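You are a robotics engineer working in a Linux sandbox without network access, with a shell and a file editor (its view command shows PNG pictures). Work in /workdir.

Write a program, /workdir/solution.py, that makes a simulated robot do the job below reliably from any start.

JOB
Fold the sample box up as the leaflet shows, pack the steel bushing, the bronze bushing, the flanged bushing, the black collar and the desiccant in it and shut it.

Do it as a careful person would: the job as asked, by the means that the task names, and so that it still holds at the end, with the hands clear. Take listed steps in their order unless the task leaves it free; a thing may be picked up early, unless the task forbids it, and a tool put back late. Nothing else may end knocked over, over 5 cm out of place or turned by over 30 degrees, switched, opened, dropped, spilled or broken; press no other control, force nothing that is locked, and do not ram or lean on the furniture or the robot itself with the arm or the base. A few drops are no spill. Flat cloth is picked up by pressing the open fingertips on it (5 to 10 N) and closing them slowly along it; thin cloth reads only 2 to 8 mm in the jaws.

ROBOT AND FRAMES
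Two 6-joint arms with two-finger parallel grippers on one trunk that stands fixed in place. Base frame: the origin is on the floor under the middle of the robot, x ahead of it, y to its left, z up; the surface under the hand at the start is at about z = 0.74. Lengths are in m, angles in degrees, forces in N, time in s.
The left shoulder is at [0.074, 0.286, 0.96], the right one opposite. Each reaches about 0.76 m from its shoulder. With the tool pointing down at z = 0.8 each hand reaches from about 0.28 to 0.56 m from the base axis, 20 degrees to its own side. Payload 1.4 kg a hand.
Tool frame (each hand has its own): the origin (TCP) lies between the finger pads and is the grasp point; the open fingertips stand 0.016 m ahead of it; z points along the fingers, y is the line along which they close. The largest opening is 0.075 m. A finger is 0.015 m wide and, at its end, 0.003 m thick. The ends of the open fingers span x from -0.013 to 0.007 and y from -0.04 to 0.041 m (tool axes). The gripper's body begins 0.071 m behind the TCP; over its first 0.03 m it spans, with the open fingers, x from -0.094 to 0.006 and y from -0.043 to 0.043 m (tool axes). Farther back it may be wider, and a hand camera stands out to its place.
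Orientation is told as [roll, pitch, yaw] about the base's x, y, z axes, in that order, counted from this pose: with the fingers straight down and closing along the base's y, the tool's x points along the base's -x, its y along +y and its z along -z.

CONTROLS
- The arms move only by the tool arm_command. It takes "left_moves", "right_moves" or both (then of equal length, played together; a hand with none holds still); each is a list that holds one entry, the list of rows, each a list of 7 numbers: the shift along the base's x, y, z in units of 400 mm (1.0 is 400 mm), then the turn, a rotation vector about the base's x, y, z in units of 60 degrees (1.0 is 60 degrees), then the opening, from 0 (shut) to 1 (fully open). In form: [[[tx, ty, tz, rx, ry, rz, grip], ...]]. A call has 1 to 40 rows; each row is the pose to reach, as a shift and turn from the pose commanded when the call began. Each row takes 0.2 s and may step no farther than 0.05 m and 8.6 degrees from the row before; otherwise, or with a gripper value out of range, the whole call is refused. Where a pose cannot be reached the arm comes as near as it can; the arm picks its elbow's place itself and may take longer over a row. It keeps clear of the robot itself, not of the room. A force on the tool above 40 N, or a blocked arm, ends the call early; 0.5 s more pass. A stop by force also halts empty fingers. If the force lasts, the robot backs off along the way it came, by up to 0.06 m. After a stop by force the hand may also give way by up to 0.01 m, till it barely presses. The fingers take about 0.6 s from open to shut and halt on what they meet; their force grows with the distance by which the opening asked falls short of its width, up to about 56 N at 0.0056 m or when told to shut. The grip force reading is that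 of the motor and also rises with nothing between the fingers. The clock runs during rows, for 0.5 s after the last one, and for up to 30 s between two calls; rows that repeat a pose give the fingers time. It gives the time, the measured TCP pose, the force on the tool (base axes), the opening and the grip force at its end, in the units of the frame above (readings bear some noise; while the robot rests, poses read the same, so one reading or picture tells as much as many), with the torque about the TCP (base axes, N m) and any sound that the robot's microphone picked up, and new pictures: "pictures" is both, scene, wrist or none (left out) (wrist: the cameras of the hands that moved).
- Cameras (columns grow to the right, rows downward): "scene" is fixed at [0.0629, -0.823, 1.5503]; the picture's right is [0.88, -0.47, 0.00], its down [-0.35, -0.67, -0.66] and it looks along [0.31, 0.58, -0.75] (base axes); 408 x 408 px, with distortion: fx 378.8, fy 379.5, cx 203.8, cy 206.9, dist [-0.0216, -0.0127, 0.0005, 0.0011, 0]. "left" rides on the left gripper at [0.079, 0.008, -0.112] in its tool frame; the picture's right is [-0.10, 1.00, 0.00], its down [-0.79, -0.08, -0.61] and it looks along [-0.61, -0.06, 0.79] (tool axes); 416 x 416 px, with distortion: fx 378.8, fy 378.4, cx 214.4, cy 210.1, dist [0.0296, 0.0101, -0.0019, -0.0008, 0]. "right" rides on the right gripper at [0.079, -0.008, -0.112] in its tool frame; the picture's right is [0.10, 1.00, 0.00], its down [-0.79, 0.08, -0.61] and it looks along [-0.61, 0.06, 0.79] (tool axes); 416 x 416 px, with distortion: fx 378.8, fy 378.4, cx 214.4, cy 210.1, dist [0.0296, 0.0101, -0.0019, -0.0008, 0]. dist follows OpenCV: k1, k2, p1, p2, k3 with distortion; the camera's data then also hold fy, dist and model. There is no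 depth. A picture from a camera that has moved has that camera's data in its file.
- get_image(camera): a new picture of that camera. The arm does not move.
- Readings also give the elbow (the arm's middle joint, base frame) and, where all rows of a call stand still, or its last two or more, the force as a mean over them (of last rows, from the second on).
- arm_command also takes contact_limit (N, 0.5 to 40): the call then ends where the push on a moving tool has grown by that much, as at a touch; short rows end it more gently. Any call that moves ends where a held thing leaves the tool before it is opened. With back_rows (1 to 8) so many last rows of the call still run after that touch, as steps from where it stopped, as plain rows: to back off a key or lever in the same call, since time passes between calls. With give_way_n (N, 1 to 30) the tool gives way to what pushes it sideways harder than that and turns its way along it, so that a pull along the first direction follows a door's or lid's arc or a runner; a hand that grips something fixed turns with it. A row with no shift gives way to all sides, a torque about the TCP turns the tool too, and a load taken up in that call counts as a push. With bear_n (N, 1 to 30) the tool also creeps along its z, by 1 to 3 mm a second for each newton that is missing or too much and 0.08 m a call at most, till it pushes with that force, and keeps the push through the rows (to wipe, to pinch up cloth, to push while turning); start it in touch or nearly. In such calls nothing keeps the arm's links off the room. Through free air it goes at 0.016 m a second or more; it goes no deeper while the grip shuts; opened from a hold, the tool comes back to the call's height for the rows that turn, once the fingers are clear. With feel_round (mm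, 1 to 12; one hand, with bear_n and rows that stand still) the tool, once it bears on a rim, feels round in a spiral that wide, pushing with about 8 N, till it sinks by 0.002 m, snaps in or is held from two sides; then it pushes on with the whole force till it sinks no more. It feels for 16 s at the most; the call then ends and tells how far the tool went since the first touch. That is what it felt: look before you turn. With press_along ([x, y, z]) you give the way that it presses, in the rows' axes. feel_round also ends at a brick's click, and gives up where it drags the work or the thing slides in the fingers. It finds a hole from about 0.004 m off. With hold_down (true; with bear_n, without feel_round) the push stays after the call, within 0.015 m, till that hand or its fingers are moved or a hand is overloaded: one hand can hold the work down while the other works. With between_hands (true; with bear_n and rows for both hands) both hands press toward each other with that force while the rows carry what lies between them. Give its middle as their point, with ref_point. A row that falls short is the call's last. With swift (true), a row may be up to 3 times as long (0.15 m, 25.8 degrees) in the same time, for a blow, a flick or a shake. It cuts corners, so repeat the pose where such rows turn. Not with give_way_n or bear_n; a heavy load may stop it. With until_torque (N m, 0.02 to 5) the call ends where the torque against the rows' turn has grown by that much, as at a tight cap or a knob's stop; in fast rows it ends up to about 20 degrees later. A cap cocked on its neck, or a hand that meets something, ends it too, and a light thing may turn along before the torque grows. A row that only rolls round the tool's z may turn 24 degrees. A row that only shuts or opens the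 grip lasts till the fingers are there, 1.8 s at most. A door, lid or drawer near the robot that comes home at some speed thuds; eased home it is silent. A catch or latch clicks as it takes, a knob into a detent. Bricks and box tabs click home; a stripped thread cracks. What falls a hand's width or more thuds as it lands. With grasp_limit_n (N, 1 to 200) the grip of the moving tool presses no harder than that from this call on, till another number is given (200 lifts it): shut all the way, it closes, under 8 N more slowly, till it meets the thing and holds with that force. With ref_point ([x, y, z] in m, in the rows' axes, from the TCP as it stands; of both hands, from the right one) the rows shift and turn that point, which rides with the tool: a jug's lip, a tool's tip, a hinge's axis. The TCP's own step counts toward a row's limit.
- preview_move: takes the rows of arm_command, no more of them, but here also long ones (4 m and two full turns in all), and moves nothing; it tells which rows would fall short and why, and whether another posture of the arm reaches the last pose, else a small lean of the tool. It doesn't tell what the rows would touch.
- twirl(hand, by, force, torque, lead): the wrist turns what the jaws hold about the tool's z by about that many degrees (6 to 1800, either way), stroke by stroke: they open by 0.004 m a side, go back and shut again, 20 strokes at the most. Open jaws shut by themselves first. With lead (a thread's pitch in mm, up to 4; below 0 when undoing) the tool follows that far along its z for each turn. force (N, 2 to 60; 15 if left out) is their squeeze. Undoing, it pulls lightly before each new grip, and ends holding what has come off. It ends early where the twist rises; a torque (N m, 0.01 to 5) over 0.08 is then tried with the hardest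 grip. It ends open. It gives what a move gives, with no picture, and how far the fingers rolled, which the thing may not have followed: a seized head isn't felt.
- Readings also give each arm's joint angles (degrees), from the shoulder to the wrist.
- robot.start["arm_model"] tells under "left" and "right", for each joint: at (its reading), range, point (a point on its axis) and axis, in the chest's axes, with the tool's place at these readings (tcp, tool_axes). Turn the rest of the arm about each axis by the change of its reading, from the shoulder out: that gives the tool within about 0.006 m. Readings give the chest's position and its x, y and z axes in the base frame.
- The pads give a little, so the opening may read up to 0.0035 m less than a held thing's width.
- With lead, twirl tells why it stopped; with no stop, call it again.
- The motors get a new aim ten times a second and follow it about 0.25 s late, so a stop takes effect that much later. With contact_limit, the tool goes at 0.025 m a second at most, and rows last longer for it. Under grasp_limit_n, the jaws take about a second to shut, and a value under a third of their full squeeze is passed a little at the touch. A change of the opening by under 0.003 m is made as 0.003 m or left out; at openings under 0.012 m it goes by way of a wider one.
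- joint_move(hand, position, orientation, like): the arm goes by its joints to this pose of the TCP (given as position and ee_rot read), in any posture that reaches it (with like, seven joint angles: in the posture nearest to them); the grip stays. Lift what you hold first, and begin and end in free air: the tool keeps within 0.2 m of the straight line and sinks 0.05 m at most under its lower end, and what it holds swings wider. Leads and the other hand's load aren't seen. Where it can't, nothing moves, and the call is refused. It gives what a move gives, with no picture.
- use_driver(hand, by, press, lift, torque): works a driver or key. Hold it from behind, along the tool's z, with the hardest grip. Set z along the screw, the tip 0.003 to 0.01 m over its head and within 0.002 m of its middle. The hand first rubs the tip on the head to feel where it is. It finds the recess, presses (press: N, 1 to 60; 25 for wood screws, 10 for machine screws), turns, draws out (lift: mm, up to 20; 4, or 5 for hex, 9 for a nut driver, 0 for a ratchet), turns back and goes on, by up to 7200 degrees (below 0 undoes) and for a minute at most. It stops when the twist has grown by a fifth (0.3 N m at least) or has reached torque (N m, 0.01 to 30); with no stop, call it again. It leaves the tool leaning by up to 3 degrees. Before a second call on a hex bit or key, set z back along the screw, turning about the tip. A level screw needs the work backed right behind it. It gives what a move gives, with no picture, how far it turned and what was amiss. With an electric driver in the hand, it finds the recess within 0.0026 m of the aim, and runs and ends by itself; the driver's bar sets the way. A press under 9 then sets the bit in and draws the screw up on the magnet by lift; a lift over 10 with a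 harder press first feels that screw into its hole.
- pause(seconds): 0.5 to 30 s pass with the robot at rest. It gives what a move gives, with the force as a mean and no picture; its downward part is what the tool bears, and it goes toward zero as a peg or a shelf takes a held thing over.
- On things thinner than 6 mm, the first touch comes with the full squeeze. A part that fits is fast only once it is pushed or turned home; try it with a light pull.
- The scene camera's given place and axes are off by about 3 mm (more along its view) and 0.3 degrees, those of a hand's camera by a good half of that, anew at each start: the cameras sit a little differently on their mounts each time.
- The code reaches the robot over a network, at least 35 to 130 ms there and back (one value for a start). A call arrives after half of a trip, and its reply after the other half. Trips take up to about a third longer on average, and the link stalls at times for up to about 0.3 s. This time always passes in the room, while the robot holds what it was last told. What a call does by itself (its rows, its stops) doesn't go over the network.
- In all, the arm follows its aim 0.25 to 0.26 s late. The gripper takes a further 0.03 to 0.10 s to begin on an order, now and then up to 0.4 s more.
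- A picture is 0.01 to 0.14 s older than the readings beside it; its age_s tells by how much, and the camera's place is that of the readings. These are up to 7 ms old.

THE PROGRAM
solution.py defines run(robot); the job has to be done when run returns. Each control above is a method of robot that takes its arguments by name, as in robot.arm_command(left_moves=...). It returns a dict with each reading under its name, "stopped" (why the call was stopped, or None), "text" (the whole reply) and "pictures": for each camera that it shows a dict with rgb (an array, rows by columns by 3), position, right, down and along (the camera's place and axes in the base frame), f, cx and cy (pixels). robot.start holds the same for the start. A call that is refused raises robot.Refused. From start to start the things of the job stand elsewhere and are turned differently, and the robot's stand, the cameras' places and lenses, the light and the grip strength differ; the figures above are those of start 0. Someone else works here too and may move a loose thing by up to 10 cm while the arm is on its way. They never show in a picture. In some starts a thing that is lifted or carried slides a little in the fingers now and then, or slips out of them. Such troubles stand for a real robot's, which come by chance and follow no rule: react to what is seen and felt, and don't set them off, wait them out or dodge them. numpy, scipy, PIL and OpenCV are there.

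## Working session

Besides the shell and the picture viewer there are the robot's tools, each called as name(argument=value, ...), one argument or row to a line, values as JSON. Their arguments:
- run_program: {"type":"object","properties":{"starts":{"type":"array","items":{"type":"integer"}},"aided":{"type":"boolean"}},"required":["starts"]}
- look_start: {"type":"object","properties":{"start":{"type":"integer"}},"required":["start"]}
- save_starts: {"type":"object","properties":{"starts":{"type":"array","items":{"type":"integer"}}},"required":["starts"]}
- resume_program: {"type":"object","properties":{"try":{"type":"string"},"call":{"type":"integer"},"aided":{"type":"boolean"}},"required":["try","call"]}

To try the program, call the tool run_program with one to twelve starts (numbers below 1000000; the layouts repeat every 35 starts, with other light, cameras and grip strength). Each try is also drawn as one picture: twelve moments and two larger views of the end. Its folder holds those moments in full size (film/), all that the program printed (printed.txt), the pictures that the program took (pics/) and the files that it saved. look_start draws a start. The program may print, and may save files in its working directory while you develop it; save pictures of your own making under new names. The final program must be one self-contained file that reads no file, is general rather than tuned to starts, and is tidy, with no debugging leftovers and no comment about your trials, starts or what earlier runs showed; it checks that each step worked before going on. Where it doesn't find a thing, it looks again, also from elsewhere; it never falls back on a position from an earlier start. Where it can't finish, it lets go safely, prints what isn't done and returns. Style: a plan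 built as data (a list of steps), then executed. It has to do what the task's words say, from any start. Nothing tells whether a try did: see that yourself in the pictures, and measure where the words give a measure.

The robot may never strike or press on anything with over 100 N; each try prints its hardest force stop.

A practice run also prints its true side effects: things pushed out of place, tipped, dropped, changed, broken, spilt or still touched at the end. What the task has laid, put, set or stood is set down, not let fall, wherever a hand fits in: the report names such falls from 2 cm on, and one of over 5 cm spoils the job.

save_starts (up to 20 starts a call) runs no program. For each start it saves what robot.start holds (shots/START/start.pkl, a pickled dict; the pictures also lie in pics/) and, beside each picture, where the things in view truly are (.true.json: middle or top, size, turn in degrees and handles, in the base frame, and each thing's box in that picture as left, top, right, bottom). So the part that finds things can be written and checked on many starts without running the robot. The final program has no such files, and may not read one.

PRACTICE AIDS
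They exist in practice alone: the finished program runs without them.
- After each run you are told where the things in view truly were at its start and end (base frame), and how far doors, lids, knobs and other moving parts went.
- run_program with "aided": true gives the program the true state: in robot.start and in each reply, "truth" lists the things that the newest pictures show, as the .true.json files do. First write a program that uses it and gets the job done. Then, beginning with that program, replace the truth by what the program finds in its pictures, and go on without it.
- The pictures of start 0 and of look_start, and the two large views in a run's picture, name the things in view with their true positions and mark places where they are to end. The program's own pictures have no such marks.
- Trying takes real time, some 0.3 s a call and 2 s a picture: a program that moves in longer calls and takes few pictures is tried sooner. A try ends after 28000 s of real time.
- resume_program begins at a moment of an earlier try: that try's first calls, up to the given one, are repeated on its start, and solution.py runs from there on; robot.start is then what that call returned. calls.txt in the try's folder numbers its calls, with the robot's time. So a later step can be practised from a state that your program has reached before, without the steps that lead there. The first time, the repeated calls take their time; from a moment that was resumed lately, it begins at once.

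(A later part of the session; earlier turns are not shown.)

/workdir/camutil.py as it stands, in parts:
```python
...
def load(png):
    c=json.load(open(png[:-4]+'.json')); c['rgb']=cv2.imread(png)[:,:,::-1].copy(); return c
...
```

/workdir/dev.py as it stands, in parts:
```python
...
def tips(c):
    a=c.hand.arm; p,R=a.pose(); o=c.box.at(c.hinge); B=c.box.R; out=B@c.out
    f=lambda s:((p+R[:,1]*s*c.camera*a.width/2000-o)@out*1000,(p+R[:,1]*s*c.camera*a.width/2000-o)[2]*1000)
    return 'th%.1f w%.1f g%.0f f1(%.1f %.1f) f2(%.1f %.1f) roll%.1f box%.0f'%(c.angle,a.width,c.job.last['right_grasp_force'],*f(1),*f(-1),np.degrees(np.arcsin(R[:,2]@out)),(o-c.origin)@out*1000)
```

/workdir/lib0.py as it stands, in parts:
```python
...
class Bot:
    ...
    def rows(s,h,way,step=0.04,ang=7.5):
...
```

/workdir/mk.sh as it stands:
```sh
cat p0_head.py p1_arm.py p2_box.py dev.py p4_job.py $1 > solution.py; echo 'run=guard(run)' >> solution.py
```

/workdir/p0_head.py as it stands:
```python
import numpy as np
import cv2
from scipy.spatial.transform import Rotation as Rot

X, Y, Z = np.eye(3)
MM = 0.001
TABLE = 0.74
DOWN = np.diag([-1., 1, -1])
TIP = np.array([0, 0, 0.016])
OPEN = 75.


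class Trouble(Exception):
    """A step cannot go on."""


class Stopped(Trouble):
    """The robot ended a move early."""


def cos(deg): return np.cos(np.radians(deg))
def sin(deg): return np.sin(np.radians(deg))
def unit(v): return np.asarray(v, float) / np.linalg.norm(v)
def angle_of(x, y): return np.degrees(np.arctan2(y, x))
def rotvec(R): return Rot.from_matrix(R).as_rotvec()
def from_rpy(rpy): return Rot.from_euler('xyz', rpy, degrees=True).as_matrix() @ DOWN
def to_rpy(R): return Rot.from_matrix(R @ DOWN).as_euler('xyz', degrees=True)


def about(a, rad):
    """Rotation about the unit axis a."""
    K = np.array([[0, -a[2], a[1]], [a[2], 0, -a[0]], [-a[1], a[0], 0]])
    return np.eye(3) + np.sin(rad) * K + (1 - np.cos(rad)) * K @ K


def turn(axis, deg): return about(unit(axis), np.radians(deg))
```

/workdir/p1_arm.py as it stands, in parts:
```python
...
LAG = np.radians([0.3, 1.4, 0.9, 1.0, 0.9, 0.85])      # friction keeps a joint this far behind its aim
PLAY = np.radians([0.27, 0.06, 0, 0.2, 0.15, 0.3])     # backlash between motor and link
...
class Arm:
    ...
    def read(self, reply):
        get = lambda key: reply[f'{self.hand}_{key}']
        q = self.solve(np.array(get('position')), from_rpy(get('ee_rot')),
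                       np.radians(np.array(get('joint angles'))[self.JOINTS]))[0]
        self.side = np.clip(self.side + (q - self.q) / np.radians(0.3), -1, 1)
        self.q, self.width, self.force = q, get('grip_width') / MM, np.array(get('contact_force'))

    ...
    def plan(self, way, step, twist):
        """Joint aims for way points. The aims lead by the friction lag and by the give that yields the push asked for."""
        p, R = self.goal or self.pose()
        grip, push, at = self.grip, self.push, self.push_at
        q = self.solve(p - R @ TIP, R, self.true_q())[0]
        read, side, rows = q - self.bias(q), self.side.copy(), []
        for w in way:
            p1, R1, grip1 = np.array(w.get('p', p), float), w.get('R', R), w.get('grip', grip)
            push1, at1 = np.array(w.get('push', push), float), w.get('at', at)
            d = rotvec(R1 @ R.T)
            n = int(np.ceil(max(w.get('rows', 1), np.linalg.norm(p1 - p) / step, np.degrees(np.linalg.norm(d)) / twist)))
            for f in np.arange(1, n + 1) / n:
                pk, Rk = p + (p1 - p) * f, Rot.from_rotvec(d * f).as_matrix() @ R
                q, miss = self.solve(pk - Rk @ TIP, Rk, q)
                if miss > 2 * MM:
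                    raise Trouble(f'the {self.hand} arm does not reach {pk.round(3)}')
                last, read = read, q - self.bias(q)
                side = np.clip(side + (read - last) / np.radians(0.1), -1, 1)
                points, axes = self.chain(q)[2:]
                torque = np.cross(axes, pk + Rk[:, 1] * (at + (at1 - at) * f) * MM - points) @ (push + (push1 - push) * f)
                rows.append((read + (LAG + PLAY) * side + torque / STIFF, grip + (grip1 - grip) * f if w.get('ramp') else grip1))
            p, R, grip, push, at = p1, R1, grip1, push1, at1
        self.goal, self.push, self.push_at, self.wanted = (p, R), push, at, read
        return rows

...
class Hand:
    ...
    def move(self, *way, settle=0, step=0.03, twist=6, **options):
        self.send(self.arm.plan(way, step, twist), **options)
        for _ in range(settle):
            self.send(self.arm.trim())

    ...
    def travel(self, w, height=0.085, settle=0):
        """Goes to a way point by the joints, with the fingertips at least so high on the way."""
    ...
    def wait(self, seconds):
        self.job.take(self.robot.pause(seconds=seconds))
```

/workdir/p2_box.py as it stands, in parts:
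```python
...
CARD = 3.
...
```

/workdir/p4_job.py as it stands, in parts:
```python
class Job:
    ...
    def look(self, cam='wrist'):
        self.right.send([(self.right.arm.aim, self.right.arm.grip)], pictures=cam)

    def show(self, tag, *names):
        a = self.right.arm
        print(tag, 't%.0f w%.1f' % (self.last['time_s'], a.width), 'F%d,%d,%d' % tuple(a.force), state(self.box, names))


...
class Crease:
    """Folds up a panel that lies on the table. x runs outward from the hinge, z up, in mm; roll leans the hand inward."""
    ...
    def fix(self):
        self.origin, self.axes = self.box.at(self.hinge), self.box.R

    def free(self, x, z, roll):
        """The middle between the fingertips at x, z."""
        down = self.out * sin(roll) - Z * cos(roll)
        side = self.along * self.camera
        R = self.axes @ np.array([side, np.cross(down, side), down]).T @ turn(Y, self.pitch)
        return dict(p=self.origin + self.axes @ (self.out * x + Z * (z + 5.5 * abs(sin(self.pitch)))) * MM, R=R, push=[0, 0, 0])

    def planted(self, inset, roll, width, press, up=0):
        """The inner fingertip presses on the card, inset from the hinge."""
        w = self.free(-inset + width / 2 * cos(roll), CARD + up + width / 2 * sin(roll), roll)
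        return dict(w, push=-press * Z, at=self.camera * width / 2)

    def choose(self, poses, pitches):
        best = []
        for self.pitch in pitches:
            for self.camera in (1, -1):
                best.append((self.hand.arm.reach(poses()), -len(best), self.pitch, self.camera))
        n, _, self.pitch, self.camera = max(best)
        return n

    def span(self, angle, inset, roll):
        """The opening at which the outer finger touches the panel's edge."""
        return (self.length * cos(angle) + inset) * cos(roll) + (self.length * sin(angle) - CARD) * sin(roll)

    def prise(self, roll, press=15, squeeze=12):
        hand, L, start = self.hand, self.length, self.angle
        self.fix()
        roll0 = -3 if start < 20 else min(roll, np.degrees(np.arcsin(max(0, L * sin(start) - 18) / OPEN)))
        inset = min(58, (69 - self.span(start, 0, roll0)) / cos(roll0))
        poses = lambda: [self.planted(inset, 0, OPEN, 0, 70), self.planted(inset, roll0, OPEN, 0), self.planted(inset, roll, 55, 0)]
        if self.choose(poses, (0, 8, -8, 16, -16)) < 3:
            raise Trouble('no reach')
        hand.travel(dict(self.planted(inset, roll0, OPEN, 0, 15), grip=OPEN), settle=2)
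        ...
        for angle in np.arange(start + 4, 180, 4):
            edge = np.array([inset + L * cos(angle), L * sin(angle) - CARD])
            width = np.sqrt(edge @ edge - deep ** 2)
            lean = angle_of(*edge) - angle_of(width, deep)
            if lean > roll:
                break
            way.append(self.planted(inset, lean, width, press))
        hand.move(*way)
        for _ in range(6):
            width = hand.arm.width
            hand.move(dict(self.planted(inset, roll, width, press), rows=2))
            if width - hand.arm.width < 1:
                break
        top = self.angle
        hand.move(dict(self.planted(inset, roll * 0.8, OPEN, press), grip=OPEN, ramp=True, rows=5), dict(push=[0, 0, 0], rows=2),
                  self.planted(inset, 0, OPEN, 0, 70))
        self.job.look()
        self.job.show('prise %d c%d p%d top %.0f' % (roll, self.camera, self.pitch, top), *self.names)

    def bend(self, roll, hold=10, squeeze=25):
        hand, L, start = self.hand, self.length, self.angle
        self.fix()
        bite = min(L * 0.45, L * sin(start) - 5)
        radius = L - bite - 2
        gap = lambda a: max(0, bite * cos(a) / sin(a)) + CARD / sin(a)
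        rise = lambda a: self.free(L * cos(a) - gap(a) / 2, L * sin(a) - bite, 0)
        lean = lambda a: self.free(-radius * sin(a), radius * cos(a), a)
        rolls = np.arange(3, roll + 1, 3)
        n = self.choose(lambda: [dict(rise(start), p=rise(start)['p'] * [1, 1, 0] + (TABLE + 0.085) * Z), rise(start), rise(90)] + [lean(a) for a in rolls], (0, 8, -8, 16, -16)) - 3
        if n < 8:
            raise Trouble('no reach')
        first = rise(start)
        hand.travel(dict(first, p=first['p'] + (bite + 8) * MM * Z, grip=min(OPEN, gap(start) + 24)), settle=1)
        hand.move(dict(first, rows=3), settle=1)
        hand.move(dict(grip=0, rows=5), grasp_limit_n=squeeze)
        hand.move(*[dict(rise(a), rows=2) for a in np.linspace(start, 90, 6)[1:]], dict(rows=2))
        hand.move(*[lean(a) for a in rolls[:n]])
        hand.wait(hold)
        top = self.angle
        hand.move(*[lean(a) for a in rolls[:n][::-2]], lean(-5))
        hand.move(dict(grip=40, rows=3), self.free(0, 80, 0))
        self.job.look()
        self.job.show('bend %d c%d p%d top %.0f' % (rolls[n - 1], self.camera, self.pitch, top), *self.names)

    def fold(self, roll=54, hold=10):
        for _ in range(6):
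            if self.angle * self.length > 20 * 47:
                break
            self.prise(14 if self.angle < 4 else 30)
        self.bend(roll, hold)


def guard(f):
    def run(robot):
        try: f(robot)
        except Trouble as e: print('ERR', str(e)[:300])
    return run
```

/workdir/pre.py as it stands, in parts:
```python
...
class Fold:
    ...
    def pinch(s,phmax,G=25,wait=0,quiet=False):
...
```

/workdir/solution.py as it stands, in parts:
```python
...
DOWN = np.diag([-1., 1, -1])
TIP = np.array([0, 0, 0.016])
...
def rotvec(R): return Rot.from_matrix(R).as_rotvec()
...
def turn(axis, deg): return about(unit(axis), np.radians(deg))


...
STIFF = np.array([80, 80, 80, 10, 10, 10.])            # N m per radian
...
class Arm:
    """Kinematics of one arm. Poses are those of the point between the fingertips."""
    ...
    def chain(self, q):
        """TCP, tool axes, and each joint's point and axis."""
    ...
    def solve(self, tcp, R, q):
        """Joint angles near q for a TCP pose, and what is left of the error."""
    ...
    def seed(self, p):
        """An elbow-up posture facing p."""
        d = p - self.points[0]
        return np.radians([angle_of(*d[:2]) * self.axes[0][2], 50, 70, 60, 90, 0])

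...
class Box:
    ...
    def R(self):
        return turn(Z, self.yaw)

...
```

resume_program(
  try="027_start18",
  call=71,
  aided=true,
)

```text
start 18: the program ran to its end; ended at 220 s after 46 calls; force stops 0; side effects: none; picture: runs/030_start18/film.png
truly, at the start (base frame, m): sample box middle [0.44, -0.05, 0.741], turned 172.0 degrees; steel bushing middle [0.452, 0.182, 0.75], turned -140.0 degrees; sample box inside top [0.439, -0.052, 0.743], turned 172.0 degrees; bronze bushing middle [0.378, 0.263, 0.75], turned -98.0 degrees; flanged bushing middle [0.555, 0.176, 0.75], turned 108.0 degrees; black collar middle [0.534, 0.37, 0.748], turned 83.0 degrees; desiccant middle [0.618, 0.286, 0.75], turned -32.0 degrees; sample box right side middle [0.321, -0.034, 0.741], turned to 0.0 degrees (shut 90.0, open 0.0); sample box right front ear middle [0.336, 0.073, 0.741], turned to -0.0 degrees (shut 90.0, open 0.0); sample box right back ear middle [0.306, -0.137, 0.741], turned to 0.0 degrees (shut 90.0, open 0.0); sample box inner wall middle [0.461, 0.107, 0.741], turned to 0.0 degrees (shut 90.0, open 0.0); sample box front wall middle [0.454, 0.054, 0.741], turned to -0.0 degrees (shut 90.0, open 0.0); sample box wall top middle [0.458, 0.081, 0.741], turned to -0.0 degrees (shut 90.0, open 0.0); sample box back wall middle [0.425, -0.154, 0.741], turned to -0.0 degrees (shut 90.0, open 0.0); sample box right lid wing middle [0.302, -0.241, 0.741], turned to 0.0 degrees (shut 90.0, open 0.0); sample box lid middle [0.411, -0.253, 0.741], turned to 0.0 degrees (shut 90.0, open 0.0)
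truly, at the end (base frame, m): sample box middle [0.4, -0.202, 0.742], turned 180.0 degrees; steel bushing middle [0.452, 0.182, 0.75], turned -140.0 degrees; bronze bushing middle [0.378, 0.263, 0.75], turned -98.0 degrees; flanged bushing middle [0.555, 0.176, 0.75], turned 108.0 degrees; black collar middle [0.534, 0.37, 0.748], turned 83.0 degrees; desiccant middle [0.618, 0.286, 0.75], turned -32.0 degrees; sample box lid flap middle [0.397, -0.502, 0.744], turned to 8.9 degrees (shut 90.0, open 0.0); sample box lid middle [0.398, -0.407, 0.741], turned to -0.0 degrees (shut 90.0, open 0.0); sample box left lid wing middle [0.508, -0.411, 0.742], turned to 0.5 degrees (shut 90.0, open 0.0); sample box right lid wing middle [0.288, -0.409, 0.742], turned to 0.2 degrees (shut 90.0, open 0.0); sample box back wall middle [0.399, -0.307, 0.741], turned to 0.0 degrees (shut 90.0, open 0.0); sample box right back ear middle [0.298, -0.306, 0.764], turned to -0.1 degrees (shut 90.0, open 0.0); sample box left back ear middle [0.519, -0.307, 0.744], turned to 0.3 degrees (shut 90.0, open 0.0); sample box right side middle [0.299, -0.201, 0.765], turned to 78.9 degrees (shut 90.0, open 0.0); sample box front wall middle [0.401, -0.097, 0.742], turned to -0.0 degrees (shut 90.0, open 0.0); sample box right front ear middle [0.299, -0.094, 0.765], turned to -0.2 degrees (shut 90.0, open 0.0)
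truly, parts that move: sample box right side turns from 90 (shut) to 0 (open) degrees: 0 at the start, 0 to 79.3 on the way, 78.9 at the end; sample box right front ear turns from 90 (shut) to 0 (open) degrees: -0 at the start, -0.2 to -0 on the way, -0.2 at the end; sample box right back ear turns from 90 (shut) to 0 (open) degrees: 0 at the start, -0.1 to 0 on the way, -0.1 at the end; sample box inner wall turns from 90 (shut) to 0 (open) degrees: 0 at the start, 0 to 39.2 on the way, 16.7 at the end; sample box front wall turns from 90 (shut) to 0 (open) degrees: -0 at the start, -0.2 to 0.6 on the way, -0 at the end; sample box wall top turns from 90 (shut) to 0 (open) degrees: -0 at the start, -0.4 to 9.7 on the way, -0.4 at the end; sample box back wall turns from 90 (shut) to 0 (open) degrees: -0 at the start, -0.1 to 0.1 on the way, 0 at the end; sample box right lid wing turns from 90 (shut) to 0 (open) degrees: 0 at the start, 0 to 0.2 on the way, 0.2 at the end
press th1.2 w74.5 g0 f1(-23.6 -1.2) f2(50.8 -5.2) roll-3.1 box0 [-2.2  0.6 26.2]
shut th1.4 w66.7 g16 f1(-21.9 -1.3) f2(44.7 -4.0) roll-2.3 box2
15 th17.3 w65.5 g16 f1(-22.7 -0.8) f2(42.1 8.4) roll8.1 box2 [ 3.1  1.9 21.1]
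19 th20.7 w52.6 g9 f1(-10.5 -0.3) f2(40.8 11.2) roll12.7 box2 [ 1.8  0.6 17.7]
23 th21.7 w43.7 g16 f1(-2.8 -0.8) f2(39.2 11.2) roll16.0 box2 [ 4.1  0.  17.6]
up th6.4 w74.5 g0 f1(-13.0 72.8) f2(61.5 71.7) roll-0.8 box-11
press th0.0 w74.1 g0 f1(-18.9 0.4) f2(55.2 -2.6) roll-2.3 box0 [-0.4 -2.8 26.6]
shut th0.4 w69.8 g16 f1(-19.3 0.6) f2(50.4 -1.9) roll-2.1 box2
15 th17.0 w69.0 g14 f1(-20.4 0.4) f2(47.8 11.0) roll8.8 box2 [ 1.4  2.3 20.6]
19 th19.6 w47.6 g16 f1(0.3 0.7) f2(46.3 12.7) roll14.6 box2 [-0.3  2.6 16. ]
23 th21.6 w47.6 g15 f1(0.2 0.4) f2(45.8 13.8) roll16.4 box2 [ 1.8  4.4 18.5]
27 th24.8 w47.2 g16 f1(0.1 0.4) f2(44.6 16.1) roll19.4 box2 [ 0.6  4.1 18. ]
31 th27.6 w47.2 g14 f1(-0.2 0.4) f2(43.6 18.1) roll22.0 box2 [ 1.9  4.4 17.1]
35 th30.9 w46.4 g15 f1(-0.1 0.5) f2(41.9 20.1) roll25.0 box2 [ 1.   5.5 16.4]
40 th34.5 w46.0 g16 f1(-0.3 0.3) f2(40.2 22.1) roll28.2 box1 [ 1.5  6.1 15.8]
45 th38.6 w46.0 g14 f1(-1.1 -0.1) f2(38.0 24.2) roll31.9 box1 [ 2.3  6.6 14.7]
50 th39.4 w41.0 g16 f1(4.1 0.9) f2(37.8 24.2) roll34.8 box-6 [ 2.3  6.4 16.8]
56 th44.1 w41.0 g16 f1(3.2 -0.6) f2(34.9 25.4) roll39.4 box-7 [ 0.6  5.6 20.9]
up th16.3 w74.9 g0 f1(-7.0 73.0) f2(67.9 72.2) roll-0.6 box-15
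press th0.1 w74.9 g0 f1(-27.8 -0.5) f2(47.1 -2.8) roll-1.8 box0 [-0.1  1.1 25.9]
shut th0.3 w73.7 g17 f1(-29.3 -1.2) f2(44.4 -3.3) roll-1.7 box0
15 th16.3 w72.5 g17 f1(-29.4 0.4) f2(42.6 8.8) roll6.6 box0 [ 2.2 -2.7 20.8]
19 th20.4 w72.2 g16 f1(-30.0 0.4) f2(41.4 11.3) roll8.7 box0 [ 1.  -1.7 20.7]
23 th24.9 w59.7 g8 f1(-18.7 1.0) f2(39.6 14.1) roll12.7 box0 [-0.6 -4.2 15.4]
27 th21.9 w36.3 g8 f1(5.0 1.4) f2(39.6 12.5) roll17.8 box-1 [-0.5 -4.7 14.3]
up th8.9 w74.9 g0 f1(-17.0 74.5) f2(57.9 74.1) roll-0.3 box-14
```

```bash
cd /workdir && python3 - <<'E'
s=open('p4_job.py').read()
a=s.index("    def prise("); b=s.index("    def bend(")
s=s[:a]+'''    def prise(self, goal=48, press=26, squeeze=15):
        hand, L, start = self.hand, self.length, self.angle
        self.fix()
        roll0 = -3
        inset = 68 - self.span(start, 0, roll0)
        deep = max(0, (L * sin(start) - CARD) * cos(roll0) - (inset + L * cos(start)) * sin(roll0) - 1)

        def lifted(angle):
            edge = np.array([inset + L * cos(angle), L * sin(angle) - CARD])
            width = np.sqrt(edge @ edge - deep ** 2)
            return self.planted(inset, angle_of(*edge) - angle_of(width, deep), width, press)

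        if self.choose(lambda: [self.planted(inset, 0, OPEN, 0, 70), lifted(start), lifted(goal)], (0, 8, -8, 16, -16)) < 3:
            raise Trouble('no reach')
        hand.travel(dict(self.planted(inset, roll0, OPEN, 0, 15), grip=OPEN), settle=2)
        hand.move(dict(self.planted(inset, roll0, OPEN, 0, 2), rows=3), dict(push=-press * Z, at=self.camera * OPEN / 4, rows=3))
        hand.move(dict(p=self.planted(inset, roll0, self.span(start, inset, roll0), 0)['p'], grip=L - 2, rows=3),
                  dict(rows=2), grasp_limit_n=squeeze)
        log = tips(self)
        hand.move(dict(lifted(start + 14), rows=4), *[dict(lifted(a), rows=6) for a in np.linspace(start + 14, goal, 12)[1:]], dict(rows=10))
        log += ' -> ' + tips(self)
        hand.move(dict(self.planted(inset, 15, OPEN, press), grip=OPEN, ramp=True, rows=5), dict(push=[0, 0, 0], rows=2),
                  self.planted(inset, 0, OPEN, 0, 70))
        self.job.look()
        self.job.show('prise c%d p%d %s' % (self.camera, self.pitch, log), *self.names)

'''+s[b:]
s=s.replace("""            if self.angle * self.length > 20 * 47:
                break
            self.prise(14 if self.angle < 4 else 30)""","""            if self.length * sin(self.angle) > 12:
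                break
            self.prise()""").replace("range(6):\n            if self.length","range(3):\n            if self.length")
open('p4_job.py','w').write(s)
E
cat > e1.py <<'E'
def run(robot):
    job=Job(robot); job.look('both'); hand=job.right
    Crease(job,['far side'],(96.5,0),(1,0),47.3).fold()
    for names,H,out,L in ((['top','inner'],(0,132),(0,1),49.5),(['flap'],(0,-281.5),(0,-1),38.5),(['near wing'],(-91.9,-219),(-1,0),38.1),(['far wing'],(91.9,-219),(1,0),38.1)):
        Crease(job,names,H,out,L).fold()
E
sh mk.sh e1.py
```

```text
(no output)
```

resume_program(
  try="027_start18",
  call=71,
  aided=true,
)

```text
start 18: the program ran to its end; ended at 142 s after 9 calls; force stops 0; side effects: ship box is still touched; picture: runs/031_start18/film.png
truly, at the start (base frame, m): sample box middle [0.44, -0.05, 0.741], turned 172.0 degrees; steel bushing middle [0.452, 0.182, 0.75], turned -140.0 degrees; sample box inside top [0.439, -0.052, 0.743], turned 172.0 degrees; bronze bushing middle [0.378, 0.263, 0.75], turned -98.0 degrees; flanged bushing middle [0.555, 0.176, 0.75], turned 108.0 degrees; black collar middle [0.534, 0.37, 0.748], turned 83.0 degrees; desiccant middle [0.618, 0.286, 0.75], turned -32.0 degrees; sample box right side middle [0.321, -0.034, 0.741], turned to 0.0 degrees (shut 90.0, open 0.0); sample box right front ear middle [0.336, 0.073, 0.741], turned to -0.0 degrees (shut 90.0, open 0.0); sample box right back ear middle [0.306, -0.137, 0.741], turned to 0.0 degrees (shut 90.0, open 0.0); sample box inner wall middle [0.461, 0.107, 0.741], turned to 0.0 degrees (shut 90.0, open 0.0); sample box front wall middle [0.454, 0.054, 0.741], turned to -0.0 degrees (shut 90.0, open 0.0);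 sample box wall top middle [0.458, 0.081, 0.741], turned to -0.0 degrees (shut 90.0, open 0.0); sample box back wall middle [0.425, -0.154, 0.741], turned to -0.0 degrees (shut 90.0, open 0.0); sample box right lid wing middle [0.302, -0.241, 0.741], turned to 0.0 degrees (shut 90.0, open 0.0); sample box lid middle [0.411, -0.253, 0.741], turned to 0.0 degrees (shut 90.0, open 0.0)
truly, at the end (base frame, m): sample box middle [0.407, -0.199, 0.741], turned 177.0 degrees; steel bushing middle [0.452, 0.182, 0.75], turned -140.0 degrees; sample box inside top [0.407, -0.2, 0.743], turned 177.0 degrees; bronze bushing middle [0.378, 0.263, 0.75], turned -98.0 degrees; black collar middle [0.534, 0.37, 0.748], turned 83.0 degrees; desiccant middle [0.618, 0.286, 0.75], turned -32.0 degrees; sample box left side middle [0.525, -0.205, 0.751], turned to 23.8 degrees (shut 90.0, open 0.0); sample box left back ear middle [0.519, -0.309, 0.751], turned to 0.3 degrees (shut 90.0, open 0.0); sample box left front ear middle [0.53, -0.097, 0.751], turned to 0.5 degrees (shut 90.0, open 0.0); sample box front wall middle [0.413, -0.093, 0.742], turned to 0.4 degrees (shut 90.0, open 0.0); sample box back wall middle [0.402, -0.304, 0.742], turned to 0.2 degrees (shut 90.0, open 0.0); sample box wall top middle [0.414, -0.067, 0.742], turned to 0.0 degrees (shut 90.0, open 0.0); sample box inner wall middle [0.415, -0.04, 0.742], turned to 0.0 degrees (shut 90.0, open 0.0); sample box left lid wing middle [0.506, -0.412, 0.742], turned to 0.5 degrees (shut 90.0, open 0.0); sample box right side middle [0.306, -0.193, 0.765], turned to 79.0 degrees (shut 90.0, open 0.0); sample box lid middle [0.396, -0.404, 0.742], turned to -0.3 degrees (shut 90.0, open 0.0)
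truly, parts that move: sample box right side turns from 90 (shut) to 0 (open) degrees: 0 at the start, 0 to 79.3 on the way, 79 at the end; sample box right front ear turns from 90 (shut) to 0 (open) degrees: -0 at the start, -0.2 to -0 on the way, -0.2 at the end; sample box right back ear turns from 90 (shut) to 0 (open) degrees: 0 at the start, -0.1 to 0 on the way, -0.1 at the end; sample box inner wall turns from 90 (shut) to 0 (open) degrees: 0 at the start, 0 to 0 on the way, 0 at the end; sample box front wall turns from 90 (shut) to 0 (open) degrees: -0 at the start, -0 to 0.6 on the way, 0.4 at the end; sample box wall top turns from 90 (shut) to 0 (open) degrees: -0 at the start, -0 to -0 on the way, 0 at the end; sample box back wall turns from 90 (shut) to 0 (open) degrees: -0 at the start, -0 to 0.2 on the way, 0.2 at the end; sample box right lid wing turns from 90 (shut) to 0 (open) degrees: 0 at the start, 0 to 0.2 on the way, 0.2 at the end
ERR stopped in row 40 (right hand): the arm was blocked (hand on something outside); the commanded pose is now the measured one
```

```bash
cd /workdir && cat > t5.py <<'E'
import pickle
src=open('solution.py').read(); exec(src)
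st=pickle.load(open('shots/18/start.pkl','rb')); a=Arm(st,'right')
for p in ([.52,-.2,.745],[.41,-.05,.745],[.29,-.2,.745],[.41,-.5,.745]):
  for roll in (0,15,30):
    p=np.array(p); R=turn(Y,-roll*np.sign(p[0]-.4))@turn(Z,90)@DOWN
    q,e=a.solve(p-R@TIP,R,a.seed(p)); P0,R0,P,A=a.chain(q); out=[]
    for N in (15,24,26):
        tau=np.cross(A,p-X*np.sign(p[0]-.4)*0.035-P)@(-N*Z); P1,R1=a.chain(q+tau/STIFF)[:2]
        out.append('%s %.0fmm %.1fdeg'%((P1-P0)*1000,np.linalg.norm(P1-P0)*1000,np.degrees(np.linalg.norm(rotvec(R1@R0.T)))))
    print(p,roll,out,np.degrees(tau/STIFF))
E
python3 t5.py
```

```text
[ 0.5 -0.2  0.7] 0 ['[-14.5   3.7 -45. ] 47mm 3.7deg', '[-25.3   5.4 -71.3] 76mm 5.9deg', '[-27.8   5.7 -77. ] 82mm 6.4deg'] [ 0.   7.7  3.5 -6.9 -4.7  0. ]
[ 0.5 -0.2  0.7] 15 ['[-40.6  -2.4 -46.3] 62mm 9.0deg', '[-67.4  -4.6 -70.7] 98mm 14.4deg', '[-73.6  -5.2 -75.7] 106mm 15.6deg'] [ 0.   7.7  4.1  2.3 -6.6  1.7]
[ 0.5 -0.2  0.7] 30 ['[-60.3  -9.2 -54.8] 82mm 13.8deg', '[-100.4  -16.   -80.5] 130mm 22.1deg', '[-109.6  -17.6  -85.5] 140mm 24.0deg'] [ 0.   7.7  4.4 10.6 -8.1  3.3]
[ 0.4 -0.1  0.7] 0 ['[ -7.5  -2.6 -38.1] 39mm 1.5deg', '[-13.3  -5.3 -60.5] 62mm 2.5deg', '[-14.7  -6.  -65.5] 67mm 2.7deg'] [ 0.   7.1  3.2 -8.2 -1.7  0. ]
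[ 0.4 -0.1  0.7] 15 ['[-26.5 -11.9 -38.2] 48mm 6.4deg', '[-43.8 -20.2 -59.3] 76mm 10.2deg', '[-47.7 -22.2 -63.8] 83mm 11.1deg'] [ 0.   7.1  3.6 -1.2 -5.9  1.7]
[ 0.4 -0.1  0.7] 30 ['[-38.2 -19.7 -43.7] 61mm 10.2deg', '[-63.3 -33.4 -66.1] 97mm 16.3deg', '[-69.1 -36.6 -70.6] 105mm 17.7deg'] [ 0.   7.   3.7  4.5 -9.9  3.3]
[ 0.3 -0.2  0.7] 0 ['[-29.1  -1.7 -15.8] 33mm 6.9deg', '[-47.1  -2.9 -23.5] 53mm 11.1deg', '[-51.1  -3.1 -25. ] 57mm 12.0deg'] [ 0.   4.8  2.9  0.9 -8.3  0. ]
[ 0.3 -0.2  0.7] 15 ['[ -5.9   5.9 -19.7] 21mm 3.0deg', '[ -9.9   9.3 -31.1] 34mm 4.7deg', '[-10.8  10.  -33.5] 37mm 5.1deg'] [ 0.   4.9  2.2 -7.2 -4.8 -1.7]
[ 0.3 -0.2  0.7] 30 ['[ 15.3  10.6 -32.1] 37mm 6.1deg', '[ 24.5  17.  -50.2] 58mm 9.8deg', '[ 26.5  18.4 -54.1] 63mm 10.6deg'] [  0.    4.9   1.4 -15.5  -2.3  -3.3]
[ 0.4 -0.5  0.7] 0 ['[-15.5  21.9 -33.3] 43mm 6.5deg', '[-26.   35.7 -51.6] 68mm 10.4deg', '[-28.4  38.8 -55.5] 73mm 11.2deg'] [ 0.   6.5  3.3 -2.1 -8.1  0. ]
[ 0.4 -0.5  0.7] 15 ['[-40.5  29.8 -36.5] 62mm 10.8deg', '[-66.4  48.6 -53.8] 98mm 17.2deg', '[-72.3  52.8 -57.1] 106mm 18.7deg'] [ 0.   6.5  4.   7.2 -4.9  1.7]
[ 0.4 -0.5  0.7] 30 ['[-59.4  37.4 -46.9] 84mm 15.7deg', '[-98.   61.6 -66.1] 133mm 25.2deg', '[-106.7   67.1  -69.4] 144mm 27.3deg'] [ 0.   6.6  4.2 15.4 -1.2  3.3]
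```

```bash
cd /workdir && python3 - <<'E'
s=open('p4_job.py').read()
s=s.replace("def prise(self, goal=48, press=26, squeeze=15)","def prise(self, goal=42, press=21, squeeze=14)").replace("grip=L - 2,","grip=L - 5,")
s=s.replace("""        hand.move(dict(lifted(start + 14), rows=4), *[dict(lifted(a), rows=6) for a in np.linspace(start + 14, goal, 12)[1:]], dict(rows=10))
        log += ' -> ' + tips(self)
""","""        hand.move(dict(lifted(start + 14), rows=4))
        for a in np.linspace(start + 14, goal, 6)[1:]:
            hand.move(dict(lifted(a), rows=14))
            log += ' %.0f/%.0f' % (self.angle, hand.arm.width)
        log += ' -> ' + tips(self)
""")
open('p4_job.py','w').write(s)
s=open('p1_arm.py').read()
s=s.replace("""                rows.append((read + (LAG + PLAY) * side + torque / STIFF, grip""","""                give = torque / STIFF
                give /= max(1, np.linalg.norm(give @ np.cross(axes, pk - Rk @ TIP - points)) / MAX_LEAD)
                rows.append((read + (LAG + PLAY) * side + give, grip""").replace("HULL =","MAX_LEAD = 0.09                                        # m; an aim much farther ahead counts as a blocked arm\nHULL =")
open('p1_arm.py','w').write(s)
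E
sh mk.sh e1.py
```

```text
(no output)
```

resume_program(
  try="027_start18",
  call=71,
  aided=true,
)

```text
start 18: the program ran to its end; ended at 748 s after 272 calls; force stops 0; side effects: none; picture: runs/032_start18/film.png
truly, at the start (base frame, m): sample box middle [0.44, -0.05, 0.741], turned 172.0 degrees; steel bushing middle [0.452, 0.182, 0.75], turned -140.0 degrees; sample box inside top [0.439, -0.052, 0.743], turned 172.0 degrees; bronze bushing middle [0.378, 0.263, 0.75], turned -98.0 degrees; flanged bushing middle [0.555, 0.176, 0.75], turned 108.0 degrees; black collar middle [0.534, 0.37, 0.748], turned 83.0 degrees; desiccant middle [0.618, 0.286, 0.75], turned -32.0 degrees; sample box right side middle [0.321, -0.034, 0.741], turned to 0.0 degrees (shut 90.0, open 0.0); sample box right front ear middle [0.336, 0.073, 0.741], turned to -0.0 degrees (shut 90.0, open 0.0); sample box right back ear middle [0.306, -0.137, 0.741], turned to 0.0 degrees (shut 90.0, open 0.0); sample box inner wall middle [0.461, 0.107, 0.741], turned to 0.0 degrees (shut 90.0, open 0.0); sample box front wall middle [0.454, 0.054, 0.741], turned to -0.0 degrees (shut 90.0, open 0.0); sample box wall top middle [0.458, 0.081, 0.741], turned to -0.0 degrees (shut 90.0, open 0.0); sample box back wall middle [0.425, -0.154, 0.741], turned to -0.0 degrees (shut 90.0, open 0.0); sample box right lid wing middle [0.302, -0.241, 0.741], turned to 0.0 degrees (shut 90.0, open 0.0); sample box lid middle [0.411, -0.253, 0.741], turned to 0.0 degrees (shut 90.0, open 0.0)
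truly, at the end (base frame, m): sample box middle [0.383, -0.204, 0.741], turned -179.0 degrees; steel bushing middle [0.452, 0.182, 0.75], turned -140.0 degrees; bronze bushing middle [0.378, 0.263, 0.75], turned -98.0 degrees; flanged bushing middle [0.555, 0.176, 0.75], turned 108.0 degrees; black collar middle [0.534, 0.37, 0.748], turned 83.0 degrees; desiccant middle [0.618, 0.286, 0.75], turned -32.0 degrees; sample box left lid wing middle [0.496, -0.41, 0.746], turned to 15.9 degrees (shut 90.0, open 0.0); sample box lid middle [0.387, -0.409, 0.741], turned to -0.0 degrees (shut 90.0, open 0.0); sample box lid flap middle [0.388, -0.491, 0.76], turned to 71.4 degrees (shut 90.0, open 0.0); sample box left back ear middle [0.504, -0.306, 0.745], turned to 0.5 degrees (shut 90.0, open 0.0); sample box back wall middle [0.385, -0.309, 0.741], turned to 0.0 degrees (shut 90.0, open 0.0); sample box right lid wing middle [0.291, -0.414, 0.759], turned to 79.4 degrees (shut 90.0, open 0.0); sample box right back ear middle [0.283, -0.31, 0.764], turned to -0.1 degrees (shut 90.0, open 0.0); sample box right side middle [0.281, -0.206, 0.765], turned to 77.9 degrees (shut 90.0, open 0.0); sample box front wall middle [0.381, -0.098, 0.742], turned to 0.0 degrees (shut 90.0, open 0.0); sample box wall top middle [0.38, -0.071, 0.742], turned to -0.2 degrees (shut 90.0, open 0.0)
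truly, parts that move: sample box right side turns from 90 (shut) to 0 (open) degrees: 0 at the start, 0 to 79.3 on the way, 77.9 at the end; sample box right front ear turns from 90 (shut) to 0 (open) degrees: -0 at the start, -0.2 to -0 on the way, -0.1 at the end; sample box right back ear turns from 90 (shut) to 0 (open) degrees: 0 at the start, -0.1 to 0 on the way, -0.1 at the end; sample box inner wall turns from 90 (shut) to 0 (open) degrees: 0 at the start, -0.4 to 28.8 on the way, 10.6 at the end; sample box front wall turns from 90 (shut) to 0 (open) degrees: -0 at the start, -0.6 to 0.6 on the way, 0 at the end; sample box wall top turns from 90 (shut) to 0 (open) degrees: -0 at the start, -1.8 to 13.3 on the way, -0.2 at the end; sample box back wall turns from 90 (shut) to 0 (open) degrees: -0 at the start, -0.5 to 1 on the way, 0 at the end; sample box right lid wing turns from 90 (shut) to 0 (open) degrees: 0 at the start, 0 to 134.2 on the way, 79.4 at the end
13 f1(-17.2 0.7) f2(50.3 -1.9) roll-2.1 box2 22/65 23/51 26/47 30/46 34/46 -> th34.4 w46.4 g10 f1(-0.9 0.5) f2(39.5 23.3) roll29.5 box0 t305 w74.9 F-6,-4,0 |400 -198 -2.7 0| top=1 in=6
prise c-1 p0 th6.8 w71.4 g12 f1(-21.0 0.8) f2(50.3 -1.9) roll-2.1 box4 28/68 28/47 31/46 33/46 37/45 -> th36.9 w45.2 g9 f1(0.9 0.9) f2(41.9 19.8) roll24.7 box1 t335 w74.9 F-4,-4,0 |402 -206 -3.5 0| top=1 in=10
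bend 54 c-1 p0 top 10 t366 w39.8 F4,2,0 |401 -215 -3.5 0| top=-0 in=11
prise c1 p0 th0.2 w71.4 g11 f1(-26.1 0.1) f2(45.2 -1.9) roll-1.6 box1 20/70 26/68 26/44 13/33 13/33 -> th12.6 w33.1 g0 f1(-0.6 1.7) f2(29.8 14.9) roll23.4 box-3 t400 w74.9 F0,0,-2 |401 -205 -3.4 0| fl=13
prise c1 p0 th0.0 w64.7 g8 f1(-28.5 -0.0) f2(36.1 0.2) roll0.1 box6 7/35 7/35 7/35 7/35 7/35 -> th6.8 w34.7 g0 f1(-29.0 1.3) f2(4.7 9.1) roll13.0 box7 t428 w74.9 F0,0,-2 |403 -211 -1.5 0| fl=7
prise c1 p0 th7.2 w72.9 g9 f1(-28.2 -0.1) f2(44.6 -2.1) roll-1.5 box1 28/70 32/67 36/59 31/35 33/35 -> th33.0 w35.5 g14 f1(4.3 1.9) f2(37.3 14.8) roll21.3 box-2 t458 w74.9 F-3,2,-2 |402 -198 -1.0 0| fl=15
bend 54 c1 p0 top 137 t490 w40.2 F0,0,-1 |394 -198 -0.6 0| fl=80
prise c1 p0 th0.5 w66.7 g16 f1(-23.3 -0.7) f2(43.4 -2.8) roll-1.9 box1 21/64 26/63 31/61 32/46 30/35 -> th29.7 w35.5 g10 f1(3.1 0.9) f2(35.1 16.2) roll25.6 box-1 t523 w74.5 F4,-1,-1 |396 -197 -0.0 0| nw=15
prise c1 p0 th14.7 w73.7 g13 f1(-19.6 -0.5) f2(54.0 -2.4) roll-1.5 box-7 18/61 21/61 23/59 25/59 28/56 -> th27.7 w56.2 g10 f1(-16.3 0.3) f2(38.3 13.8) roll13.9 box-7 t552 w74.9 F3,-2,-1 |398 -198 1.3 0| nw=15
prise c1 p0 th15.0 w60.5 g14 f1(-18.6 -0.0) f2(41.9 -1.8) roll-1.7 box-4 32/58 34/58 36/56 38/55 40/53 -> th39.7 w53.0 g9 f1(-16.4 0.5) f2(35.1 12.8) roll13.4 box-4 t582 w74.9 F4,-1,0 |399 -198 2.4 0| nw=19
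bend 48 c-1 p16 top 134 t619 w40.2 F0,0,-3 |397 -204 2.4 0| nw=80
prise c1 p0 th1.9 w63.2 g15 f1(-27.9 -0.5) f2(35.2 -3.1) roll-2.4 box2 22/60 26/56 10/35 10/35 10/35 -> th9.5 w34.7 g0 f1(-22.0 -0.5) f2(10.6 11.5) roll20.2 box2 t650 w74.5 F-7,0,1 |396 -203 2.3 0| fw=10
prise c1 p0 th8.2 w66.3 g13 f1(-33.0 -0.6) f2(33.2 -2.9) roll-1.9 box5 27/64 30/61 31/48 24/36 26/36 -> th25.5 w35.9 g16 f1(-5.7 -0.4) f2(28.4 10.8) roll18.2 box-0 t680 w74.9 F-7,0,0 |391 -203 1.6 0| fw=14
prise c1 p0 th12.6 w70.6 g10 f1(-36.8 -0.4) f2(33.7 -2.6) roll-1.8 box7 32/66 33/56 28/38 29/35 30/35 -> th30.3 w35.5 g13 f1(-5.7 -0.5) f2(28.5 9.3) roll16.0 box2 t710 w74.5 F-5,0,0 |382 -203 0.6 0| fw=15
bend 54 c-1 p0 top 16 t748 w39.8 F4,-1,0 |383 -204 1.1 0| fw=16
```

```bash
cd /workdir
python3 - <<'E'
s=open('p4_job.py').read()
a=s.index("    def prise("); b=s.index("def guard(")
s=s[:a]+'''    def prise(self, press=20, squeeze=11):
        hand, L, start = self.hand, self.length, self.angle
        self.fix()
        roll0 = -3
        inset = 68 - self.span(start, 0, roll0)

        def lifted(angle):
            edge = np.array([inset + L * cos(angle), L * sin(angle) - CARD - L * sin(start)])
            w = self.planted(inset, angle_of(*edge), np.linalg.norm(edge), press)
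            return dict(w, push=w['push'] - self.axes @ self.out * press * 0.15)

        if self.choose(lambda: [self.planted(inset, 0, OPEN, 0, 70), lifted(start), lifted(30)], (0, 8, -8, 16, -16)) < 3:
            raise Trouble('no reach')
        hand.travel(dict(self.planted(inset, roll0, OPEN, 0, 15), grip=OPEN), settle=2)
        hand.move(dict(self.planted(inset, roll0, OPEN, 0, 2), rows=3), dict(push=-press * Z, at=self.camera * OPEN / 4, rows=3))
        hand.move(dict(p=self.planted(inset, roll0, self.span(start, inset, roll0), 0)['p'], grip=L - 5, rows=3),
                  dict(rows=2), grasp_limit_n=squeeze)
        log = '%.0f' % hand.arm.width
        for a in (14, 17, 20, 23):
            hand.move(dict(lifted(start + a), rows=4), dict(rows=12))
            log += ' %.0f/%.0f' % (self.angle, hand.arm.width)
        hand.move(dict(self.planted(inset, 8, OPEN, press), grip=OPEN, ramp=True, rows=5), dict(push=[0, 0, 0], rows=2),
                  self.planted(inset, 0, OPEN, 0, 70))
        self.job.look()
        self.job.show('prise c%d p%d %s' % (self.camera, self.pitch, log), *self.names)

    def bend(self, roll, hold=10, squeeze=40):
        hand, L, start = self.hand, self.length, self.angle
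        self.fix()
        bite = min(L * 0.45, L * sin(start))
        deep = bite > 12
        radius = L - bite - 2
        top = 90 if deep else 50
        gap = lambda a: min(L, max(0, (bite + CARD * cos(a)) * cos(a) / sin(a)) + CARD * sin(a))
        rise = lambda a: dict(self.free(L * cos(a) - gap(a) / 2, L * sin(a) - bite + 1.5, 0 if a > 30 else -2), push=-(7 if a < 45 else 3) * Z, at=0)
        lean = lambda a: self.free(-radius * sin(a), radius * cos(a), a)
        rolls = np.arange(3, roll + 1, 3) if deep else []
        width = min(OPEN, gap(start) + 24)
        first = dict(rise(start), push=[0, 0, 0])
        n = self.choose(lambda: [dict(rise(start), p=rise(start)['p'] * [1, 1, 0] + (TABLE + 0.085) * Z), rise(start), rise(90)] + [lean(a) for a in rolls], (0, 8, -8, 16, -16)) - 3
        if n < min(8, len(rolls)):
            raise Trouble('no reach')
        first = dict(rise(start), push=[0, 0, 0])
        hand.travel(dict(first, p=first['p'] + (bite + 10) * MM * Z, grip=width), settle=1)
        hand.move(dict(first, rows=3), settle=1)
        hand.move(dict(rise(start), rows=2), dict(grip=0, rows=5), grasp_limit_n=squeeze)
        log = '%.0f/%.0f' % (self.angle, hand.arm.width)
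        for a in np.linspace(start, top, 5)[1:]:
            hand.move(dict(rise(a), rows=3))
            log += ' %.0f/%.0f' % (self.angle, hand.arm.width)
        if deep:
            hand.move(*[lean(a) for a in rolls[:n]])
        hand.wait(hold)
        log += ' top %.0f' % self.angle
        if deep:
            hand.move(*[lean(a) for a in rolls[:n][::-2]], lean(-5))
        hand.move(dict(grip=50, push=[0, 0, 0], rows=3), self.free(10, 80, 0))
        self.job.look()
        self.job.show('bend %d c%d p%d %s' % (3 * n, self.camera, self.pitch, log), *self.names)

    def fold(self, roll=54, hold=10):
        for _ in range(5):
            if self.angle > 60:
                break
            if self.length * sin(self.angle) < 3.5:
                self.prise()
            else:
                self.bend(roll, hold)


'''+s[b:]
open('p4_job.py','w').write(s)
E
cat > e1.py <<'E'
def run(robot):
    job=Job(robot); job.look('both'); hand=job.right
    Crease(job,['far side'],(96.5,0),(1,0),47.3).fold()
    for names,H,out,L in ((['top','inner'],(0,132),(0,1),49.5),(['near wing'],(-91.9,-219),(-1,0),38.1),(['far wing'],(91.9,-219),(1,0),38.1),(['flap'],(0,-281.5),(0,-1),38.5)):
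        Crease(job,names,H,out,L).fold()
E
sh mk.sh e1.py
```

```text
(no output)
```

resume_program(
  try="027_start18",
  call=71,
  aided=true,
)

```text
start 18: the program ran to its end; ended at 640 s after 222 calls; force stops 0; side effects: none; picture: runs/033_start18/film.png
truly, at the start (base frame, m): sample box middle [0.44, -0.05, 0.741], turned 172.0 degrees; steel bushing middle [0.452, 0.182, 0.75], turned -140.0 degrees; sample box inside top [0.439, -0.052, 0.743], turned 172.0 degrees; bronze bushing middle [0.378, 0.263, 0.75], turned -98.0 degrees; flanged bushing middle [0.555, 0.176, 0.75], turned 108.0 degrees; black collar middle [0.534, 0.37, 0.748], turned 83.0 degrees; desiccant middle [0.618, 0.286, 0.75], turned -32.0 degrees; sample box right side middle [0.321, -0.034, 0.741], turned to 0.0 degrees (shut 90.0, open 0.0); sample box right front ear middle [0.336, 0.073, 0.741], turned to -0.0 degrees (shut 90.0, open 0.0); sample box right back ear middle [0.306, -0.137, 0.741], turned to 0.0 degrees (shut 90.0, open 0.0); sample box inner wall middle [0.461, 0.107, 0.741], turned to 0.0 degrees (shut 90.0, open 0.0); sample box front wall middle [0.454, 0.054, 0.741], turned to -0.0 degrees (shut 90.0, open 0.0); sample box wall top middle [0.458, 0.081, 0.741], turned to -0.0 degrees (shut 90.0, open 0.0); sample box back wall middle [0.425, -0.154, 0.741], turned to -0.0 degrees (shut 90.0, open 0.0); sample box right lid wing middle [0.302, -0.241, 0.741], turned to 0.0 degrees (shut 90.0, open 0.0); sample box lid middle [0.411, -0.253, 0.741], turned to 0.0 degrees (shut 90.0, open 0.0)
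truly, at the end (base frame, m): sample box middle [0.411, -0.186, 0.742], turned 178.0 degrees; steel bushing middle [0.452, 0.182, 0.75], turned -140.0 degrees; bronze bushing middle [0.378, 0.263, 0.75], turned -98.0 degrees; flanged bushing middle [0.555, 0.176, 0.75], turned 108.0 degrees; black collar middle [0.534, 0.37, 0.748], turned 83.0 degrees; desiccant middle [0.618, 0.286, 0.75], turned -32.0 degrees; sample box lid flap middle [0.403, -0.471, 0.76], turned to 80.7 degrees (shut 90.0, open 0.0); sample box lid middle [0.405, -0.392, 0.741], turned to 0.1 degrees (shut 90.0, open 0.0); sample box left lid wing middle [0.5, -0.397, 0.759], turned to 82.6 degrees (shut 90.0, open 0.0); sample box right lid wing middle [0.31, -0.392, 0.759], turned to 79.5 degrees (shut 90.0, open 0.0); sample box back wall middle [0.408, -0.292, 0.742], turned to -0.1 degrees (shut 90.0, open 0.0); sample box left back ear middle [0.508, -0.294, 0.765], turned to -1.0 degrees (shut 90.0, open 0.0); sample box right back ear middle [0.307, -0.288, 0.764], turned to -0.1 degrees (shut 90.0, open 0.0); sample box right side middle [0.31, -0.184, 0.765], turned to 78.0 degrees (shut 90.0, open 0.0); sample box front wall middle [0.414, -0.081, 0.742], turned to -0.0 degrees (shut 90.0, open 0.0); sample box right front ear middle [0.313, -0.076, 0.765], turned to -0.1 degrees (shut 90.0, open 0.0)
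truly, parts that move: sample box right side turns from 90 (shut) to 0 (open) degrees: 0 at the start, 0 to 79.3 on the way, 78 at the end; sample box right front ear turns from 90 (shut) to 0 (open) degrees: -0 at the start, -0.2 to -0 on the way, -0.1 at the end; sample box right back ear turns from 90 (shut) to 0 (open) degrees: 0 at the start, -0.1 to 0 on the way, -0.1 at the end; sample box inner wall turns from 90 (shut) to 0 (open) degrees: 0 at the start, -0.4 to 12.1 on the way, -0.4 at the end; sample box front wall turns from 90 (shut) to 0 (open) degrees: -0 at the start, -0.2 to 0.6 on the way, -0 at the end; sample box wall top turns from 90 (shut) to 0 (open) degrees: -0 at the start, -0 to 12.7 on the way, 0.8 at the end; sample box back wall turns from 90 (shut) to 0 (open) degrees: -0 at the start, -0.7 to 0.6 on the way, -0.1 at the end; sample box right lid wing turns from 90 (shut) to 0 (open) degrees: 0 at the start, 0 to 134.4 on the way, 79.5 at the end
prise c1 p0 64 16/63 19/62 22/62 7/43 t150 w74.9 F-7,-1,0 |407 -199 -2.9 0| fs=7
bend 0 c1 p0 20/22 23/18 28/15 31/14 39/10 top 42 t181 w49.5 F1,-1,0 |397 -198 -2.9 0| fs=20
bend 54 c1 p0 40/21 60/11 85/3 87/2 90/2 top 143 t217 w50.3 F3,1,0 |401 -198 -2.1 0| fs=85
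prise c-1 p0 69 15/66 18/66 20/63 23/63 t245 w74.9 F0,0,-2 |401 -198 -2.4 0| top=1 in=-0
prise c-1 p0 68 15/68 19/68 22/67 0/44 t270 w74.5 F-1,-1,-2 |401 -198 -2.4 0| top=1 in=-0
prise c-1 p0 70 16/69 19/69 21/66 0/43 t296 w74.9 F0,0,-1 |401 -199 -2.7 0| top=1 in=-0
prise c-1 p0 68 16/68 19/67 22/67 25/64 t321 w74.9 F0,-1,-1 |401 -197 -2.7 0| top=1 in=-0
prise c-1 p0 69 16/67 19/66 21/66 0/43 t346 w74.9 F-1,0,-2 |401 -197 -2.7 0| top=1 in=-0
prise c1 p0 65 15/64 18/64 21/62 24/61 t375 w74.9 F3,-1,-1 |401 -197 -2.7 0| nw=9
bend 0 c1 p0 18/24 25/16 31/12 36/11 54/7 top 58 t405 w50.3 F0,-1,-1 |409 -201 -1.8 0| nw=31
bend 48 c-1 p8 86/2 86/2 86/2 87/2 88/2 top 134 t446 w49.9 F0,-1,-2 |404 -200 -0.9 0| nw=80
prise c1 p0 61 15/59 18/58 20/58 7/33 t472 w74.9 F-4,1,0 |402 -199 -1.1 0| fw=7
bend 0 c1 p0 21/19 25/15 30/12 33/12 41/10 top 43 t503 w50.3 F-1,1,-3 |394 -201 -0.8 0| fw=21
bend 54 c-1 p0 48/14 73/6 85/2 87/2 89/2 top 144 t545 w49.9 F4,0,0 |408 -200 -1.8 0| fw=85
prise c1 p0 73 15/71 18/70 20/70 23/66 t573 w74.9 F0,0,-1 |407 -199 -1.8 0| fl=8
bend 0 c1 p0 22/20 28/14 32/13 36/12 53/7 top 57 t604 w49.9 F0,0,-1 |410 -190 -1.8 0| fl=31
bend 54 c1 p0 87/2 87/2 87/2 86/2 86/2 top 136 t640 w49.9 F0,0,-2 |411 -186 -1.5 0| fl=81
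```

```bash
cd /workdir && cat runs/033_start18/printed.txt | cut -c1-170 | head -8
```

```text
prise c1 p0 64 16/63 19/62 22/62 7/43 t150 w74.9 F-7,-1,0 |407 -199 -2.9 0| fs=7
bend 0 c1 p0 20/22 23/18 28/15 31/14 39/10 top 42 t181 w49.5 F1,-1,0 |397 -198 -2.9 0| fs=20
bend 54 c1 p0 40/21 60/11 85/3 87/2 90/2 top 143 t217 w50.3 F3,1,0 |401 -198 -2.1 0| fs=85
prise c-1 p0 69 15/66 18/66 20/63 23/63 t245 w74.9 F0,0,-2 |401 -198 -2.4 0| top=1 in=-0
prise c-1 p0 68 15/68 19/68 22/67 0/44 t270 w74.5 F-1,-1,-2 |401 -198 -2.4 0| top=1 in=-0
prise c-1 p0 70 16/69 19/69 21/66 0/43 t296 w74.9 F0,0,-1 |401 -199 -2.7 0| top=1 in=-0
prise c-1 p0 68 16/68 19/67 22/67 25/64 t321 w74.9 F0,-1,-1 |401 -197 -2.7 0| top=1 in=-0
prise c-1 p0 69 16/67 19/66 21/66 0/43 t346 w74.9 F-1,0,-2 |401 -197 -2.7 0| top=1 in=-0
```

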